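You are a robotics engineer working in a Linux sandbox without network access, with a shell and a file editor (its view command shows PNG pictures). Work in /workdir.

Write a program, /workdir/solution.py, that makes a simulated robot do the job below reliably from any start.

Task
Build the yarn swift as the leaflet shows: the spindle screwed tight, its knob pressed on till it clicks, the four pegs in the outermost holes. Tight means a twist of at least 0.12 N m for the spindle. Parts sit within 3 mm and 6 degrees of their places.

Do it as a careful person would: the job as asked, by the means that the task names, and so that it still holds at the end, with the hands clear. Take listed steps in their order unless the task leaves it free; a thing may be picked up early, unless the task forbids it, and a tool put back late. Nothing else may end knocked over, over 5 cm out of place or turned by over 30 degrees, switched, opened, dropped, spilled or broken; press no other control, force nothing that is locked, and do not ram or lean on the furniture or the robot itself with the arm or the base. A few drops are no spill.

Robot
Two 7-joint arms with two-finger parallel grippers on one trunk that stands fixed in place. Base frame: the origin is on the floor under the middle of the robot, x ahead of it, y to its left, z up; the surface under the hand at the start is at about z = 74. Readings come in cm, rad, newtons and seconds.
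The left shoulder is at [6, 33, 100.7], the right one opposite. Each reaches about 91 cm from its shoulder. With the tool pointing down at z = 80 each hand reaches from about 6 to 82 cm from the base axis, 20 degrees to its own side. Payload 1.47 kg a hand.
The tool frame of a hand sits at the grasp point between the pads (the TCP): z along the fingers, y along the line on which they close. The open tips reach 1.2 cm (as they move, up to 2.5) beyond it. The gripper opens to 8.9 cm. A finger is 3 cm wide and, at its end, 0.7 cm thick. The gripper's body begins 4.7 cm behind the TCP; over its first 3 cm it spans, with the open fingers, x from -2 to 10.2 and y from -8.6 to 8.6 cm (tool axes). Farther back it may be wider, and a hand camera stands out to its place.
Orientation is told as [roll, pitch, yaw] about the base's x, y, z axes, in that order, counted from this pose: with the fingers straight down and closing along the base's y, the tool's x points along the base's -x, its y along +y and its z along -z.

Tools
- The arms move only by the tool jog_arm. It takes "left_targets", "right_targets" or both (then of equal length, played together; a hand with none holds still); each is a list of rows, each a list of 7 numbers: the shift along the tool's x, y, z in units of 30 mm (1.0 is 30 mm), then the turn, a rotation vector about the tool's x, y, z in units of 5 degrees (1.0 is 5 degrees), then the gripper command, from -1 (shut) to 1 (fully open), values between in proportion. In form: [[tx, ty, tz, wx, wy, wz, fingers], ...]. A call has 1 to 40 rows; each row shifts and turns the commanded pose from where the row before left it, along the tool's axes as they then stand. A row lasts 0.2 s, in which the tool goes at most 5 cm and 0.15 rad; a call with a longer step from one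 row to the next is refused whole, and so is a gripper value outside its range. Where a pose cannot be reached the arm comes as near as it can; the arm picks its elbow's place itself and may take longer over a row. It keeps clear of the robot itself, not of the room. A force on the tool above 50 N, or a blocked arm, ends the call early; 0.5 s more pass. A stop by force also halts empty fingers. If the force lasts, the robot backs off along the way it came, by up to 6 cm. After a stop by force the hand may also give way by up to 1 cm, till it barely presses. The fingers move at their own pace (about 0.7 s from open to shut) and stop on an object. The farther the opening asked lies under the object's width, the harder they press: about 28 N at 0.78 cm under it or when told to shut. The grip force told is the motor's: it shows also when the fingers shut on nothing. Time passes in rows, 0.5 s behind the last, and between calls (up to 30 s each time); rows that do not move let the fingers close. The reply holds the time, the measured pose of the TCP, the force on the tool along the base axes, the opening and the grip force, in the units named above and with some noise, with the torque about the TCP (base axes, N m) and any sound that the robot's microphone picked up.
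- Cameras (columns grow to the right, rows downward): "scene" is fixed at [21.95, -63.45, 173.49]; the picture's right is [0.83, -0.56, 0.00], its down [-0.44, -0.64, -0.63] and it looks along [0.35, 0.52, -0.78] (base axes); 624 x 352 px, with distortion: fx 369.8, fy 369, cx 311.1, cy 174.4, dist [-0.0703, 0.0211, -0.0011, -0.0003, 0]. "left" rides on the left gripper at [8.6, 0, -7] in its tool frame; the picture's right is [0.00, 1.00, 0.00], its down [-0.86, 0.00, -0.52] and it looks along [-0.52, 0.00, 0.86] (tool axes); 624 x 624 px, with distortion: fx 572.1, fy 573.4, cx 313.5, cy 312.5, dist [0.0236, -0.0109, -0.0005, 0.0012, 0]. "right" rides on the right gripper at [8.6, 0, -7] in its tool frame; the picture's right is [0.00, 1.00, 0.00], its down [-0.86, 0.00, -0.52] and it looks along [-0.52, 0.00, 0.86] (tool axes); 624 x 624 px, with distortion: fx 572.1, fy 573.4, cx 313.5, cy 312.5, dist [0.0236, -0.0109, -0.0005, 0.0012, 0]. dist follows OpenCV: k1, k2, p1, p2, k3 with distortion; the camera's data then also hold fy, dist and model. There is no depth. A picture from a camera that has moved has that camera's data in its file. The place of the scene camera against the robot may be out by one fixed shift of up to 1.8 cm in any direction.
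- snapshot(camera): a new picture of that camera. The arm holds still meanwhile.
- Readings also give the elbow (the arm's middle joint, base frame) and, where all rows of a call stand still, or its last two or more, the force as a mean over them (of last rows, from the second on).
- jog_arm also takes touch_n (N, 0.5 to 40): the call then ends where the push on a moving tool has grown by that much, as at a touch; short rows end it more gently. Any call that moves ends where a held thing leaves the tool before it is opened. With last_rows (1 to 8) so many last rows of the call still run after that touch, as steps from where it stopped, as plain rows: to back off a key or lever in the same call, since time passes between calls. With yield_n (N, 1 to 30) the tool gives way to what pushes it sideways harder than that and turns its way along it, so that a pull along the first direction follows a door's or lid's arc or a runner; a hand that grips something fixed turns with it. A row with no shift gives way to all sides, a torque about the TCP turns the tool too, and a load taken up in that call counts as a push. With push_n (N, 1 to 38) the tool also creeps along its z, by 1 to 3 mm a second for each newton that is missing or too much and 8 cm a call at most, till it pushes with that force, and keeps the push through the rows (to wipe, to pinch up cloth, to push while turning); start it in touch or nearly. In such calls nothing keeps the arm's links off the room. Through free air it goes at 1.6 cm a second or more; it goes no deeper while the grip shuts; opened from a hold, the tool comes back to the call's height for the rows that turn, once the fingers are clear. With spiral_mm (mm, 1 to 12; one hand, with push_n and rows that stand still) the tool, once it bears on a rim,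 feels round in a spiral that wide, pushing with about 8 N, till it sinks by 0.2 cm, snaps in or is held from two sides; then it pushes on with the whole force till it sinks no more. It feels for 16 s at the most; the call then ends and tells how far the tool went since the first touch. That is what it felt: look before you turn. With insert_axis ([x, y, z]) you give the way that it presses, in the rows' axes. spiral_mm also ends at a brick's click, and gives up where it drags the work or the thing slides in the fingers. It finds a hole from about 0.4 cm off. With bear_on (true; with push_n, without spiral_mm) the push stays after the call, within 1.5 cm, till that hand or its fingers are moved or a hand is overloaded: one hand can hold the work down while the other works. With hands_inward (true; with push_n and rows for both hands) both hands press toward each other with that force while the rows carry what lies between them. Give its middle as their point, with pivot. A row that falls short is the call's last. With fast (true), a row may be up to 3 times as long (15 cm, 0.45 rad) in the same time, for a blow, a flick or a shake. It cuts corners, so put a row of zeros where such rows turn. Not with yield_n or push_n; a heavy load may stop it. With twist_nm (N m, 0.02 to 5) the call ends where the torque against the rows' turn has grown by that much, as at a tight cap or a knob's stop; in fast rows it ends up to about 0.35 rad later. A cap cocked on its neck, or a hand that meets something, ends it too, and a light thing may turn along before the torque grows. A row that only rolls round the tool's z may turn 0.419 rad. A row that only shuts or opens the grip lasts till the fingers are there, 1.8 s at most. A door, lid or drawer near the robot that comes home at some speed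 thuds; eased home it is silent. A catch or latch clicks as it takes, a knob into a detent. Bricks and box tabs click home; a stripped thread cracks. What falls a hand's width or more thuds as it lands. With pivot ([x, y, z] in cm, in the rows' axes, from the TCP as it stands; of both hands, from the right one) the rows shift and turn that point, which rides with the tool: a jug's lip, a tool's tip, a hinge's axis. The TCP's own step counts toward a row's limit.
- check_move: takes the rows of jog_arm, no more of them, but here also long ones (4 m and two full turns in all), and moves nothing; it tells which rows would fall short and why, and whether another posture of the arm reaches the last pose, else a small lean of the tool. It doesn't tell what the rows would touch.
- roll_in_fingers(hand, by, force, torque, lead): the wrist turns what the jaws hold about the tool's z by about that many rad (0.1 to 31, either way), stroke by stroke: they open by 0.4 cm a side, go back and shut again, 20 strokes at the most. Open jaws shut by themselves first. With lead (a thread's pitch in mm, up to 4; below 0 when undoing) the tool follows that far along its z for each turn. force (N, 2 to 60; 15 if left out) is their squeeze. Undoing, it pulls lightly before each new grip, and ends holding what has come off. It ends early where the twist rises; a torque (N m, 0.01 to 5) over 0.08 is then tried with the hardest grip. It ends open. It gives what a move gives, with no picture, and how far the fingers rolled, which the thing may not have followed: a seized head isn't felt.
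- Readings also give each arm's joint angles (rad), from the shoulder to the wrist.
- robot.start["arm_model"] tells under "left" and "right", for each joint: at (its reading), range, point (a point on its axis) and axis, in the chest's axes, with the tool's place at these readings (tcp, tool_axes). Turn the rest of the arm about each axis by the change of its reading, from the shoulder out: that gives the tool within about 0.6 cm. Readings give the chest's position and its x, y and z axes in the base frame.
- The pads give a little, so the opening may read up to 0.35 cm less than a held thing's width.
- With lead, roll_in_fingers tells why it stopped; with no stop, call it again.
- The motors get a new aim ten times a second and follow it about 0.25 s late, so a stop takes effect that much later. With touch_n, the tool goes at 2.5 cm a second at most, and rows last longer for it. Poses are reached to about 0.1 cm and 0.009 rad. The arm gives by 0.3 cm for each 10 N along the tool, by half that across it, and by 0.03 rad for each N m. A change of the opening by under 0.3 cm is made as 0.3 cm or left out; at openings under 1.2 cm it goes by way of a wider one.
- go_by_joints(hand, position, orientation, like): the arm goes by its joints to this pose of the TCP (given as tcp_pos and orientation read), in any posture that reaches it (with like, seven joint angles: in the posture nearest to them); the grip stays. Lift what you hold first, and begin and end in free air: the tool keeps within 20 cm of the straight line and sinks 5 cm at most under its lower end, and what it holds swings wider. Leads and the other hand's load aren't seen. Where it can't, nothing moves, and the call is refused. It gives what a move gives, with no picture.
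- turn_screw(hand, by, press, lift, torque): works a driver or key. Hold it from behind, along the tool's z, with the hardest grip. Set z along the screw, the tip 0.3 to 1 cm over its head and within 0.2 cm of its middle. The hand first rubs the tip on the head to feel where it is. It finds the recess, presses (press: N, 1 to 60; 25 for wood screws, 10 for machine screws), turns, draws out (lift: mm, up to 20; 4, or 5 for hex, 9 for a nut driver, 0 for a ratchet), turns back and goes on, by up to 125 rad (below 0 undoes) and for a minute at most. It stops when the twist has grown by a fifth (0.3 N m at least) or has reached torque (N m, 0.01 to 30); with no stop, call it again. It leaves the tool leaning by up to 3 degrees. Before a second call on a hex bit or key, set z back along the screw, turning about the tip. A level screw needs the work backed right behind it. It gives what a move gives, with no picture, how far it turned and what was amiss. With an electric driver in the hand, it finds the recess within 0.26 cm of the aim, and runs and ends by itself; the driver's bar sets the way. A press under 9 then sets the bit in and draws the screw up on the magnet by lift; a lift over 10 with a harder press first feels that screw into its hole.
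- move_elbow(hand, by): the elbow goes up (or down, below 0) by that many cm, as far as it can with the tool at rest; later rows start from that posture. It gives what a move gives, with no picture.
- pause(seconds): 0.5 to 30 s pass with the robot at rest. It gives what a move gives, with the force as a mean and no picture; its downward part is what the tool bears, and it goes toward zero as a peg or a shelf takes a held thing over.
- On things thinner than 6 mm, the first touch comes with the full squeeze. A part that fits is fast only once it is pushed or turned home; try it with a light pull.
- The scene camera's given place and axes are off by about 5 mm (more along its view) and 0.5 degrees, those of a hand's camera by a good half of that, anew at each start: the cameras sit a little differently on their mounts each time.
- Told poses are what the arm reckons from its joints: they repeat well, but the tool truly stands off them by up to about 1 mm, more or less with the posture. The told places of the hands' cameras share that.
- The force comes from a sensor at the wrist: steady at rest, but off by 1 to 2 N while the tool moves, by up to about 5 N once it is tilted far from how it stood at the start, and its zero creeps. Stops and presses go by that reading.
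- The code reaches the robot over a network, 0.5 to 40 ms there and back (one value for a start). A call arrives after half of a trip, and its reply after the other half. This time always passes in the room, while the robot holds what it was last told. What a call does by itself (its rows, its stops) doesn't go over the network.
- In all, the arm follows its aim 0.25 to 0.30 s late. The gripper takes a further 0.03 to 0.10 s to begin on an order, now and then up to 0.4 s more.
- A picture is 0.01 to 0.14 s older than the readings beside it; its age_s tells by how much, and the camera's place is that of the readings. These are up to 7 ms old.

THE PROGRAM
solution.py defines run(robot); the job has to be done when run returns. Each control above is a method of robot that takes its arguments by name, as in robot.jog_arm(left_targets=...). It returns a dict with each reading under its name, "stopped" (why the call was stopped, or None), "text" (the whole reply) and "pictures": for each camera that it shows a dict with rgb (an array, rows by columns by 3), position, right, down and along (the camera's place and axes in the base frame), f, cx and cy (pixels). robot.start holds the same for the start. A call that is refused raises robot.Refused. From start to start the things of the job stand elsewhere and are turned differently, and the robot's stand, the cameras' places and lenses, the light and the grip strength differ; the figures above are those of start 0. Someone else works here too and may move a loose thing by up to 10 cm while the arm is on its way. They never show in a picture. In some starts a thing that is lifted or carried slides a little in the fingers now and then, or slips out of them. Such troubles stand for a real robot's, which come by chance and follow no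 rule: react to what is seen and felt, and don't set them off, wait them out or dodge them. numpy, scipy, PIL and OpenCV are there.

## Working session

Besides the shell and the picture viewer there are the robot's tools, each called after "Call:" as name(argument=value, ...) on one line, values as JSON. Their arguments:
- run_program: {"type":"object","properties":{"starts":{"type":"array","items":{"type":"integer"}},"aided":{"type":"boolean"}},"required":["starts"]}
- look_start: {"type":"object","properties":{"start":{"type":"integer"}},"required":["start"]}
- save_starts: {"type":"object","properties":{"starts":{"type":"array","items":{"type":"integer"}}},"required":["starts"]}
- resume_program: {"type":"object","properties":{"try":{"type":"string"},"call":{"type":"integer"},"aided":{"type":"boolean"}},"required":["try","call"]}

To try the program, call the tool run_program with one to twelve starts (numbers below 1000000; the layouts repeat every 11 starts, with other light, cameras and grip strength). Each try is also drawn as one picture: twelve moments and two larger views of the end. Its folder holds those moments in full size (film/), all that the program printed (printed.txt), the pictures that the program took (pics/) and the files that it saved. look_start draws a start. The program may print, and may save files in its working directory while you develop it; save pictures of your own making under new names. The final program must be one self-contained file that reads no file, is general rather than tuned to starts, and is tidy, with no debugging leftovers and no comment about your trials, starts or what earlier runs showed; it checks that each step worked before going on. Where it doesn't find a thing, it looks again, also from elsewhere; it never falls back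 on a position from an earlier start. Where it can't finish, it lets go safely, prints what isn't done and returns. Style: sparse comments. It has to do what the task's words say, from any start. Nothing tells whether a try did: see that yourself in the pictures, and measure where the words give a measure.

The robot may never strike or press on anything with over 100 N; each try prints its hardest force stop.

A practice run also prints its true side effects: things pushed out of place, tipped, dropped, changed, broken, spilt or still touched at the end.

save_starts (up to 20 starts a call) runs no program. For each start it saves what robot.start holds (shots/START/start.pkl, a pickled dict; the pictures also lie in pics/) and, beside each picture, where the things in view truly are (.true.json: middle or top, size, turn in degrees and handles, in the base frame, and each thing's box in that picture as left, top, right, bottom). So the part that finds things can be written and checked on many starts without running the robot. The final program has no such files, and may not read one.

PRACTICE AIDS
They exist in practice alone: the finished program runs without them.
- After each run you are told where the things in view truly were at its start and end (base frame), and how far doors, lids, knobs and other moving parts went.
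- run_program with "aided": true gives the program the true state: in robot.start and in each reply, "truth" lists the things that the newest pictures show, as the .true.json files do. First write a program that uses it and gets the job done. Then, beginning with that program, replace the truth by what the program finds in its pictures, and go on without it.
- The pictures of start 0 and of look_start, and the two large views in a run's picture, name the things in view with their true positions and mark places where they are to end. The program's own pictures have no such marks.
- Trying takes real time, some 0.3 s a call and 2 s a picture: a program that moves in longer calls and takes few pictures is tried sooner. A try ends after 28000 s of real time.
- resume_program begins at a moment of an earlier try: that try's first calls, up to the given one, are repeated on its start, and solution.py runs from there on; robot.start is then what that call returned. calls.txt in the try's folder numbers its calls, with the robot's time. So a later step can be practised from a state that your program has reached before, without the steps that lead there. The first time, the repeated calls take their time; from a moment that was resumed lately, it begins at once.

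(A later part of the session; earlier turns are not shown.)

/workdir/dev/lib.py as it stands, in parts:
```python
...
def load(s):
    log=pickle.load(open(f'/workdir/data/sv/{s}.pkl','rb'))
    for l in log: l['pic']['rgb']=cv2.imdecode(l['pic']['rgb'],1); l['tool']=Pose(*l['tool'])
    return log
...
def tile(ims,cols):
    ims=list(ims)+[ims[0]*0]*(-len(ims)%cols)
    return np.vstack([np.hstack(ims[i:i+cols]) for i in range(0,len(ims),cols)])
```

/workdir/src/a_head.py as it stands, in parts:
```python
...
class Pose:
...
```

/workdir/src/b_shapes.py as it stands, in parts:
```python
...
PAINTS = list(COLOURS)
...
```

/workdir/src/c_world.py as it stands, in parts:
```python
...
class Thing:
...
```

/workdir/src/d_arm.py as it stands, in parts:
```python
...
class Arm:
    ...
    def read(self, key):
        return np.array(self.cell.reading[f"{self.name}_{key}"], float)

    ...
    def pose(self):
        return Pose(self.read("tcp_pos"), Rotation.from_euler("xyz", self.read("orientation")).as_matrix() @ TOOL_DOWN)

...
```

```bash
cd /workdir; cat src/f_find.py; cat dev/lib.py dev/p5.py dev/t4.py
```

```text
# ---------------------------------------------------------------- finding things

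FREE = [1.5, 1.5, 1.5, 0.4, 0.4, 0.4]
LEVEL = [1.5, 1.5, 0.01, 0.001, 0.001, 0.2]
RESTING = [1.0, 1.0, 0.04, 0.008, 0.008, 0.2]
RESTS = {"peg": (0, 92), "spindle": (0, 103), "crank pin": (0, 97), "crank grip": (0, 90), "knob": (0, 55, 80, 105, 130, 155, 180),
         "washer": (0, 30, 90), "hub disc": (0, 30, 90)}


def spaced(count, most):
    return np.linspace(0, count - 1, min(count, most)).astype(int)


def evidence(thing, shifts, view, others=()):
    """For the thing moved by each shift: edge hits, edge samples, paint hits and paint samples in the view."""
    sums, shape = np.zeros((4, len(shifts))), thing.shape
    index, rim, _, normal = view.outline(thing, others, hand=False)
    some = spaced(len(index), 70)
    cells = view.cells(view.pixels(thing.pose(shape.points[index[some]]) + shifts[:, None]))
    weight = view.open[cells] * (0.4 + 0.6 * rim[some]) * len(index) / max(len(some), 1)
    sums[:2] = np.sum(weight * view.spread_edges[(directions(normal[some]), *cells)], 1) / 255, weight.sum(1)
    index = view.faces(thing, others)
    for paint in np.unique(shape.skin_paint[index]):
        own = index[shape.skin_paint[index] == paint]
        cells = view.cells(view.pixels(thing.pose(shape.skin[own[spaced(len(own), 20)]]) + shifts[:, None]))
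        sums[2:] += np.mean(view.open[cells] * view.paint(paint)[cells], 1) / 255 * len(own), \
            np.mean(view.open[cells], 1) * len(own)
    return sums


def merit(sums):
    return sums[0] / (sums[1] + 12) * (0.1 + 0.9 * sums[2] / (sums[3] + 2))


def best_shift(thing, shifts, views, others=()):
    scores = merit(sum(evidence(thing, shifts, view, others) for view in views))
    return scores.max(), thing.pose.moved(shifts[np.argmax(scores)])


def agreement(thing, views, others=()):
    """How well the pictures bear the thing out where it is held to be (0 to 1)."""
    sums = np.zeros(4)
    for view in views:
        index, rim, uv, normal = view.outline(thing, others)
        if len(index) > 2:
            offset, clear = view.nearest_edges(uv, normal, 4)
            weight, pixel = 0.25 + 0.75 * rim, view.focal[0] / norm(thing.middle - view.pose.p)
            sums[:2] += weight @ (np.minimum(clear / 0.35, 1) / (1 + (offset / (1 + 0.03 * pixel)) ** 4)), weight.sum()
        index = view.faces(thing, others)
        colours = sample(view.image, view.pixels(thing.pose(thing.shape.skin[index])))
        sums[2:] += likeness(colours, thing.shape.skin_paint[index]).sum(), len(index)
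    return merit(sums)


def rest_turns(kind):
    shape = SHAPES[kind]
    for tilt in np.array(RESTS.get(kind, [0])) * DEG:
        span = (2 * np.pi * np.sin(tilt) if shape.round else np.pi / 1.5) * shape.radius
        count = int(span / 0.7) + 1
        for yaw in np.arange(count) * (2 * np.pi if shape.round else np.pi) / count:
            yield turn(Z * yaw) @ turn(Y * tilt)


def ground(points, board):
    """The height of the board or of the table under points."""
    return np.where((np.abs(board.pose.local(points)[..., :2]) < board.shape.high[:2]).all(-1), BOARD_TOP, TABLE)


def seeds(view, paint, known, spacing):
    """A grid of pixels close to unexplained patches of a paint."""
    pixel = view.focal[0] / norm(view.on_level(view.centre[None], BOARD_TOP)[0] - view.pose.p)
    taken = view.silhouettes([thing for thing in known if paint in thing.shape.skin_paint and thing.kind != "leaflet"])
    free = 1 - cv2.dilate(taken, disc(4))
    patches = cv2.morphologyEx(np.uint8(view.paint(paint) > 110) * view.open * free, cv2.MORPH_OPEN, disc(2))
    if PAINTS[paint] in ("wood", "dark", "white"):
        borders = [cv2.morphologyEx(view.silhouettes([thing]), cv2.MORPH_GRADIENT, disc(13)) if thing.kind == "board"
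                   else cv2.dilate(view.silhouettes([thing]), disc(9)) for thing in known if not thing.loose]
        patches = patches * (view.spread_edges.max(0) > 200) * (sum(borders) == 0)
    close = (cv2.distanceTransform(np.uint8(patches == 0), cv2.DIST_L2, 3) < 1.2 * pixel) & (free > 0)
    step = int(pixel * spacing)
    uv = np.argwhere(close[::step, ::step])[:, ::-1] * step
    return uv[on_table(view.on_level(uv, TABLE), 1.5)]


def on_table(points, margin=0.0):
    return (np.abs(points[..., :2] - TABLE_MIDDLE) < TABLE_HALF - margin).all(-1)


def guesses(kind, view, known, near):
    """Poses (score, pose) that one picture suggests for a thing that is not among the known ones."""
    shape, board = SHAPES[kind], next(thing for thing in known if thing.kind == "board")
    paint = PAINTS.index("pink") if kind == "peg" else np.bincount(shape.skin_paint).argmax()
    anchor = shape.skin[shape.skin_paint == paint].mean(0) * Z
    uv = seeds(view, paint, known, 0.3 if shape.round else 0.6)
    tiles, found = uv // (156 if shape.round else 312) @ [1, 100], []
    for R in rest_turns(kind) if len(uv) else []:
        height = (R @ anchor)[2] - (shape.points @ R[2]).min()
        places = view.on_level(uv, ground(view.on_level(uv, BOARD_TOP + height), board) + height)
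        wanted = near(places)
        for tile in np.unique(tiles[wanted]):
            some = places[wanted & (tiles == tile)]
            found.append(best_shift(Thing(kind, Pose(some.mean(0) - R @ anchor, R)), some - some.mean(0), [view], None))
    return found


def laid(thing, supports):
    """The pose in which the thing comes to rest on the supports if it sinks and tips from where it is."""
    pose, shape = thing.pose, thing.shape
    samples = np.concatenate([shape.points[spaced(len(shape.points), 900)], shape.skin])
    supports = [other for other in supports if other is not thing and
                other.shape.distance(other.pose.local(thing.middle)) < shape.radius + 1]
    for tip in (0.0,) if thing.kind == "knob" else (0.15, 0.15, 0.08, 0.03):
        points, centre = pose(samples), pose(shape.balls[:, :3].mean(0))
        points = points[points[:, 2] < points[:, 2].min() + 3.2]
        floor = np.full(len(points), TABLE)
        for other in supports:
            probe = points + 0.7 * Z
            for _ in range(8):
                gap = other.shape.distance(other.pose.local(probe))
                probe = probe - gap[:, None] * Z
            floor = np.where((np.abs(gap) < 0.03) & (probe[:, 2] < points[:, 2] + 0.7), np.maximum(floor, probe[:, 2]), floor)
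        rise, a, b = linprog([1, 0, 0], -np.c_[np.ones(len(points)), (points - centre)[:, :2]], points[:, 2] - floor,
                             bounds=[(None, None), (-tip, tip), (-tip, tip)]).x
        pose = pose.turned(turn([b, -a, 0]), centre).moved(rise * Z)
    return pose


def knob_facing(knob, views, known):
    """The knob's outline hardly tells how it is turned: this weighs its flat side and its dark bore as well."""
    spokes = np.array([heading(a) for a in np.arange(8) * np.pi / 4])

    def worth(trial):
        contrasts = [0.0]
        for view in views:
            uv = view.pixels(trial.pose([0.3 * spokes, 0.75 * spokes]))
            if angle(view.pose.p - trial.pose.p, -trial.pose.axis) < 70 * DEG and view.open[view.cells(uv)].all():
                bore, rim = np.log(sample(view.image, uv)[..., 1] + 6)
                contrasts.append(np.clip(np.sort(rim)[2] - np.sort(bore)[-3] - 0.1, -0.2, 0.3))
        return agreement(trial, views, known) + np.mean(contrasts) + 0.08 * (trial.pose.axis[2] > 0.99)

    centre = knob.pose(KNOB_CENTRE)
    upright, *tipped = [knob.at(Pose(centre - R @ KNOB_CENTRE, R)) for R in rest_turns("knob")]
    best = [upright] + sorted(tipped, key=worth)[-3:]
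    for trial in best:
        trial.pose = laid(trial.at(trial.pose.moved(0.4 * Z)), known)
        slack = RESTING if trial is upright else RESTING[:3] + FREE[3:]
        fit([trial], views, slack, (8, 5, 3), known, Pose(trial.pose(KNOB_CENTRE)))
    return max(best, key=worth).pose


def crank_side(arm, views):
    """The white arm's pose with the red ring on the proper side."""
    ring = np.array([[CRANK_HOLE, 0, 1.8] + 0.9 * heading(a) for a in range(6)])
    red = [sum(likeness(sample(view.image, view.pixels(arm.pose(ring * [side, 1, 1]))), PAINTS.index("red")).sum()
               for view in views) for side in (1, -1)]
    return arm.pose @ level([0, 0, 0], np.pi * (red[1] > red[0] + 1))


def settled(thing, views, known):
    """Fits a roughly placed thing to the pictures, resting on what is under it; returns how well they agree."""
    known = [other for other in known if other is not thing]
    fit([thing], views, FREE, (12, 8, 5, 3), known)
    trials = [(agreement(thing, views, known), 0.0, thing.pose)]
    if trials[0][0] < 0.2:
        return trials[0][0]
    if thing.kind == "knob":
        thing.pose = knob_facing(thing, views, known)
        return agreement(thing, views, known)
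    rests = []
    for supports in (known, [other for other in known if other.kind == "board"]):
        pose = laid(thing, supports)
        if not any(norm(pose.p - rest.p) < 0.1 and angle(pose.axis, rest.axis) < 0.02 for rest in rests):
            rests.append(pose)
            trial = thing.at(pose)
            fit([trial], views, RESTING, (8, 5, 3), known)
            trials.append((agreement(trial, views, known), 0.1, trial.pose))
    quality, _, thing.pose = max(trials, key=lambda trial: trial[0] + trial[1] - 0.2 * len(overlap(thing.at(trial[2]), known)))
    if thing.kind == "white arm":
        thing.pose = crank_side(thing, views)
    return quality


def find(kind, views, known, count=1, near=lambda places: np.ones(len(places), bool)):
    """Up to count things of a kind that the pictures show besides the known ones."""
    leads = [(score, Thing(kind, pose), view) for view in views for score, pose in guesses(kind, view, known, near)]
    leads.sort(key=lambda lead: -lead[0])
    tried, found = [], []
    for score, thing, view in leads:
        sure = [other for quality, other in found if quality > SURE]
        if score < 0.15 + 0.3 * (len(sure) >= count) or len(tried) >= 7 + 3 * count:
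            break
        if any(alike(thing, other) for other in tried) or count > 1 and overlap(thing, sure):
            continue
        tried.append(thing.at(thing.pose))
        seeing = [other for other in views if len(other.outline(thing, None)[0]) > 8]
        ray = unit(thing.middle - view.pose.p)
        thing.pose = best_shift(thing, np.arange(-3.2, 1.1, 0.4)[:, None] * ray, seeing, known)[1]
        quality = settled(thing, seeing, known)
        if thing.pose(thing.shape.points)[:, 2].min() > TABLE - 0.6 and not overlap(thing, known, 0.45):
            found.append((quality, thing))
    chosen = []
    for quality, thing in sorted(found, key=lambda pair: -pair[0]):
        if quality > LIKELY and len(chosen) < count and not overlap(thing, chosen):
            thing.quality = quality
            chosen.append(thing)
    find.found = found
    return chosen


def alike(a, b):
    """Whether two guesses are much the same."""
    column = 2 if a.shape.round else 0
    sense = a.pose.R[:, column] @ b.pose.R[:, column]
    same_way = a.kind == "knob" or (sense if a.shape.round else abs(sense)) > 0.93
    return same_way and norm(a.middle - b.middle) < 0.4 * a.shape.radius + 0.3


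def overlap(thing, others, depth=0.3):
    """Those of the others into which the thing reaches."""
    points = thing.pose(np.concatenate([thing.shape.skin, thing.shape.balls[:, :3]]))
    return [other for other in others if other is not thing and other.shape.distance(other.pose.local(points)).min() < -depth]


def find_board(views):
    """The board with its racks, and the leaflet behind it."""
    grey = np.concatenate([view.on_level(np.argwhere((view.paint(PAINTS.index("grey")) * view.open)[::8, ::8] > 200)[:, ::-1] * 8,
                                         BOARD_TOP) for view in views])
    plan = np.zeros((2 * np.array(TABLE_HALF[::-1])).astype(int), np.uint8)
    cells = np.round(grey[:, :2] - TABLE_MIDDLE + TABLE_HALF).astype(int)
    plan[tuple(cells[((cells >= 0) & (cells < plan.shape[::-1])).all(1)].T[::-1])] = 1
    plan = cv2.morphologyEx(cv2.morphologyEx(plan, cv2.MORPH_CLOSE, disc(1)), cv2.MORPH_OPEN, disc(2))
    cover = cv2.blur(np.float32(plan), (34, 82), borderType=cv2.BORDER_CONSTANT)
    if cover.max() < 0.4:
        raise Trouble("the work board is not in sight")
    rough = np.r_[np.array(cv2.minMaxLoc(cover)[3]) + TABLE_MIDDLE - TABLE_HALF, TABLE]
    grid = np.array([(x, y, 0) for x in np.arange(-4, 4.1, 0.4) for y in np.arange(-5, 5.1, 0.4)])
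    trials = [best_shift(Thing("board", level(rough, yaw * DEG)), grid, views) for yaw in range(-6, 7)]
    board = Thing("board", max(trials, key=lambda trial: trial[0])[1], loose=False)
    things = [board] + [Thing(kind, board.pose @ level([x, y, 0.9], yaw * DEG), loose=False) for kind, x, y, yaw in FIXTURES]
    fit(things, views, LEVEL, (12, 8, 5, 4), things)
    grid = np.array([(x, y, 0) for x in np.arange(-2, 5, 0.5) for y in np.arange(-14, 14.1, 0.5)])
    leaflet = Thing("leaflet", board.pose @ Pose([18, 0, 0]), loose=False)
    leaflet.pose = best_shift(leaflet, grid, views)[1]
    fit([leaflet], views, LEVEL, (10, 5))
    return things + [leaflet]


def register(views, things):
    """Evens out the small errors of the views' poses, so that all of them agree on the given things."""
    for view in views:
        copies = [thing.at(thing.pose) for thing in things]
        frame = Pose(view.on_level(view.centre[None], BOARD_TOP)[0])
        view.pose = fit(copies, [view], [0.2, 0.2, 0.05, 0.003, 0.003, 0.004], (8, 5, 3), copies, frame).inv() @ view.pose


def white_balance(views):
    """The camera's tint, taking the commonest dull colour in the pictures for the grey board."""
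    colours = []
    for view in views:
        uv = np.argwhere(view.open[::6, ::6])[:, ::-1] * 6
        places = view.on_level(uv, BOARD_TOP)
        colours.append(sample(view.image, uv[on_table(places)]))
    colours = np.concatenate(colours) + 1
    chroma = np.log(colours[:, ::2] / colours[:, 1:2])
    middle = np.array([-0.03, 0.06])
    for width in (0.25, 0.15, 0.08, 0.05):
        near = norm(chroma - middle) < width
        middle = np.median(chroma[near], 0)
    return np.median(colours[near], 0) / 100
import glob,pickle,sys,time,os
for _f in sorted(glob.glob('/workdir/src/*.py')): exec(compile(open(_f).read(),_f,'exec'))
np.set_printoptions(precision=2,suppress=True,linewidth=170)
def load(s):
    log=pickle.load(open(f'/workdir/data/sv/{s}.pkl','rb'))
    for l in log: l['pic']['rgb']=cv2.imdecode(l['pic']['rgb'],1); l['tool']=Pose(*l['tool'])
    return log
NAMES={'cross foot':'cross foot','glide washer':'washer','blue swift arm':'blue arm','white swift arm':'white arm','hub disc':'hub disc','skein peg':'peg','crank pin':'crank pin','crank grip':'crank grip','spindle':'spindle','spindle knob':'knob','swift foot':'foot','swift work board':'board','swift leaflet':'leaflet'}
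def truth_of(log):
    T={}
    for l in log:
        for t in l['truth'] or []: T[t['name'],tuple(t['centre'])]=t
    return list(T.values())
def draw(view,things,s=1,box=None):
    im=np.ascontiguousarray(np.clip(view.image[...,::-1],0,255).astype(np.uint8)); x0=y0=0
    if box is not None: x0,y0,w,h=box; im=im[y0:y0+h,x0:x0+w]
    im=cv2.resize(im,None,fx=s,fy=s,interpolation=cv2.INTER_CUBIC)
    for t in things:
        i,sil,uv,n=view.outline(t,things)
        for u,k in zip(uv,sil): cv2.circle(im,tuple(np.round(((u-[x0,y0]+.5)*s-.5)*16).astype(int)),12,(0,255,0) if k else (0,0,255),-1,cv2.LINE_AA,4)
    return im
def tile(ims,cols):
    ims=list(ims)+[ims[0]*0]*(-len(ims)%cols)
    return np.vstack([np.hstack(ims[i:i+cols]) for i in range(0,len(ims),cols)])
import pickle
class View:
    def __init__(s,picture,tool,mount,width,tint): s.d=dict(pic=picture,tool=(tool.p,tool.R),width=width)
class Cell:
    def __init__(s,robot):
        s.robot,s.reading,s.things=robot,robot.start,[]
        s.arms=[Arm(s,n) for n in('left','right')]
    def make_way_for(s,a): pass
def aimed(target,distance,R): return Pose(np.array(target)-R@CAMERA([0,0,distance]),R)
def run(robot):
    c=Cell(robot); log=[]
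    def snap(a,tag):
        r=robot.snapshot(camera=a.name); w=float(a.read('width'))
        log.append(dict(pic=r['pictures'][a.name],tool=(a.pose.p,a.pose.R),width=w,hand=a.name,tag=tag,truth=r.get('truth'),q=a.read('joint angles'),clock=c.reading['clock']))
    for a in c.arms: a.jump(a.rest)
    for a in c.arms:
        for k,(x,y) in enumerate(((70,50),(70,28),(70,6),(45,6),(45,28),(45,50))):
            a.travel(aimed([x,y*a.side,75],42,tool_axes(np.pi,(25 if x>50 else 10)*DEG)),OPEN); a.follow([],2)
            snap(a,'survey')
            if k==0:
                for w in (6.6,4.4,2.2):
                    a.fingers(w); snap(a,'fingers')
        a.travel(a.rest)
    for l in log: l['pic']=dict(l['pic'],rgb=cv2.imencode('.png',l['pic']['rgb'])[1])
    pickle.dump(log,open('log.pkl','wb'))
exec(open('dev/lib.py').read())
M=pickle.load(open('data/mounts.pkl','rb'))
def views_of(s,log):
    V=[]
    for h in('left','right'):
        L=[l for l in log if l['hand']==h and l['tag']=='survey']
        tint=white_balance([View(l['pic'],Pose(*M[s,h]),l['width'],np.ones(3)) for l in L])
        V+=[View(l['pic'],Pose(*M[s,h]),l['width'],tint) for l in L]
    return V
if __name__=='__main__':
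  for s in map(int,sys.argv[1:]):
    log=load(s); T=truth_of(log); t0=time.time(); V=views_of(s,log)
    known=find_board(V); register(V,known); out=f'{s} board {known[0].pose.p} {known[0].pose.yaw/DEG:.1f} leaflet {known[-1].pose.p} {known[-1].pose.yaw/DEG:.1f} {time.time()-t0:.0f}s\n'
    for kind,n in [('foot',1),('blue arm',1),('white arm',1),('cross foot',1),('peg',4),('washer',1),('hub disc',1),('knob',1),('crank grip',1),('spindle',1),('crank pin',1)]:
        t0=time.time(); F=find(kind,V,known,n); known+=F
        keep=out; out=f'  {kind:10s} {time.time()-t0:4.1f}s '+('MISSING ' if len(F)<n else '')
        for f in F:
            c=[t for t in T if NAMES[t['name']]==kind]
            if not c: continue
            t=min(c,key=lambda t:norm(t['centre']-f.middle)); e=norm(t['centre']-f.middle); tilt=angle(f.pose.axis,Z)/DEG
            out+=f"q{f.quality:.2f} e{e:.2f} t{tilt:.0f}/{t['tilt']} "+('' if f.shape.round else f"y{wrap(f.pose.yaw/DEG-t['yaw'],360 if kind=='white arm' else 180):.1f} ")+('!!! ' if e>.3 or abs(tilt-t['tilt'])>4 else '')
        rest=[q for q,t in find.found if not overlap(t,F) and t not in F]
        out+=f"| other {max(rest,default=0):.2f}\n"
        out=keep+(out if '!!!' in out or 'MISS' in out or max(rest,default=0)>.42 or min(f.quality for f in F)<.6 else '')
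    print(out,end='',flush=True)
    pickle.dump([(t.kind,t.pose.p,t.pose.R,t.loose) for t in known],open(f'data/sv/k{s}.pkl','wb'))
```

View /workdir/start0/pics/000_scene.png

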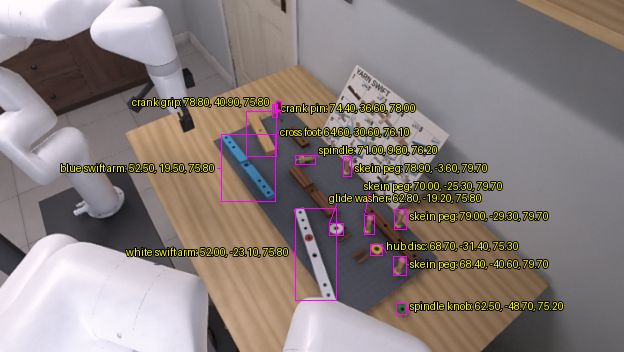

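```bash
cd /workdir; cat > dev/maps.py <<'EOF'
exec(open('/workdir/dev/lib.py').read())
COL={'wood':(120,170,220),'dark':(40,60,100),'blue':(220,140,40),'white':(250,250,250),'yellow':(0,220,240),'green':(40,160,40),'pink':(200,120,240),'red':(30,30,220),'grey':(110,110,110),'steel':(160,160,160)}
def world(s): return [Thing(k,Pose(p,R),l) for k,p,R,l in pickle.load(open(f'/workdir/data/sv/k{s}.pkl','rb'))]
def topmap(things,sc=5,title=''):
    im=np.full((75*sc,136*sc,3),(60,90,110),np.uint8)
    def uv(p): return np.round(np.c_[(68-p[:,1])*sc,(103-p[:,0])*sc]).astype(np.int32)
    for t in sorted(things,key=lambda t:(t.kind!='board',t.pose(t.shape.points)[:,2].max())):
        for paint in np.unique(t.shape.paint):
            h=cv2.convexHull(uv(t.pose(t.shape.points[t.shape.paint==paint])))
            cv2.fillConvexPoly(im,h,COL[PAINTS[paint]]); cv2.polylines(im,[h],True,(0,0,0),1)
    cv2.putText(im,title,(5,20),0,.6,(255,255,255),2)
    return im
if __name__=='__main__':
    ims=[topmap(world(s),5,f'layout {s%11}') for s in range(11,22)]
    cv2.imwrite('v/maps_a.png',tile(ims[:6],2)); cv2.imwrite('v/maps_b.png',tile(ims[6:],2))
EOF
OMP_NUM_THREADS=1 python3 dev/maps.py
```

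```text
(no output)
```

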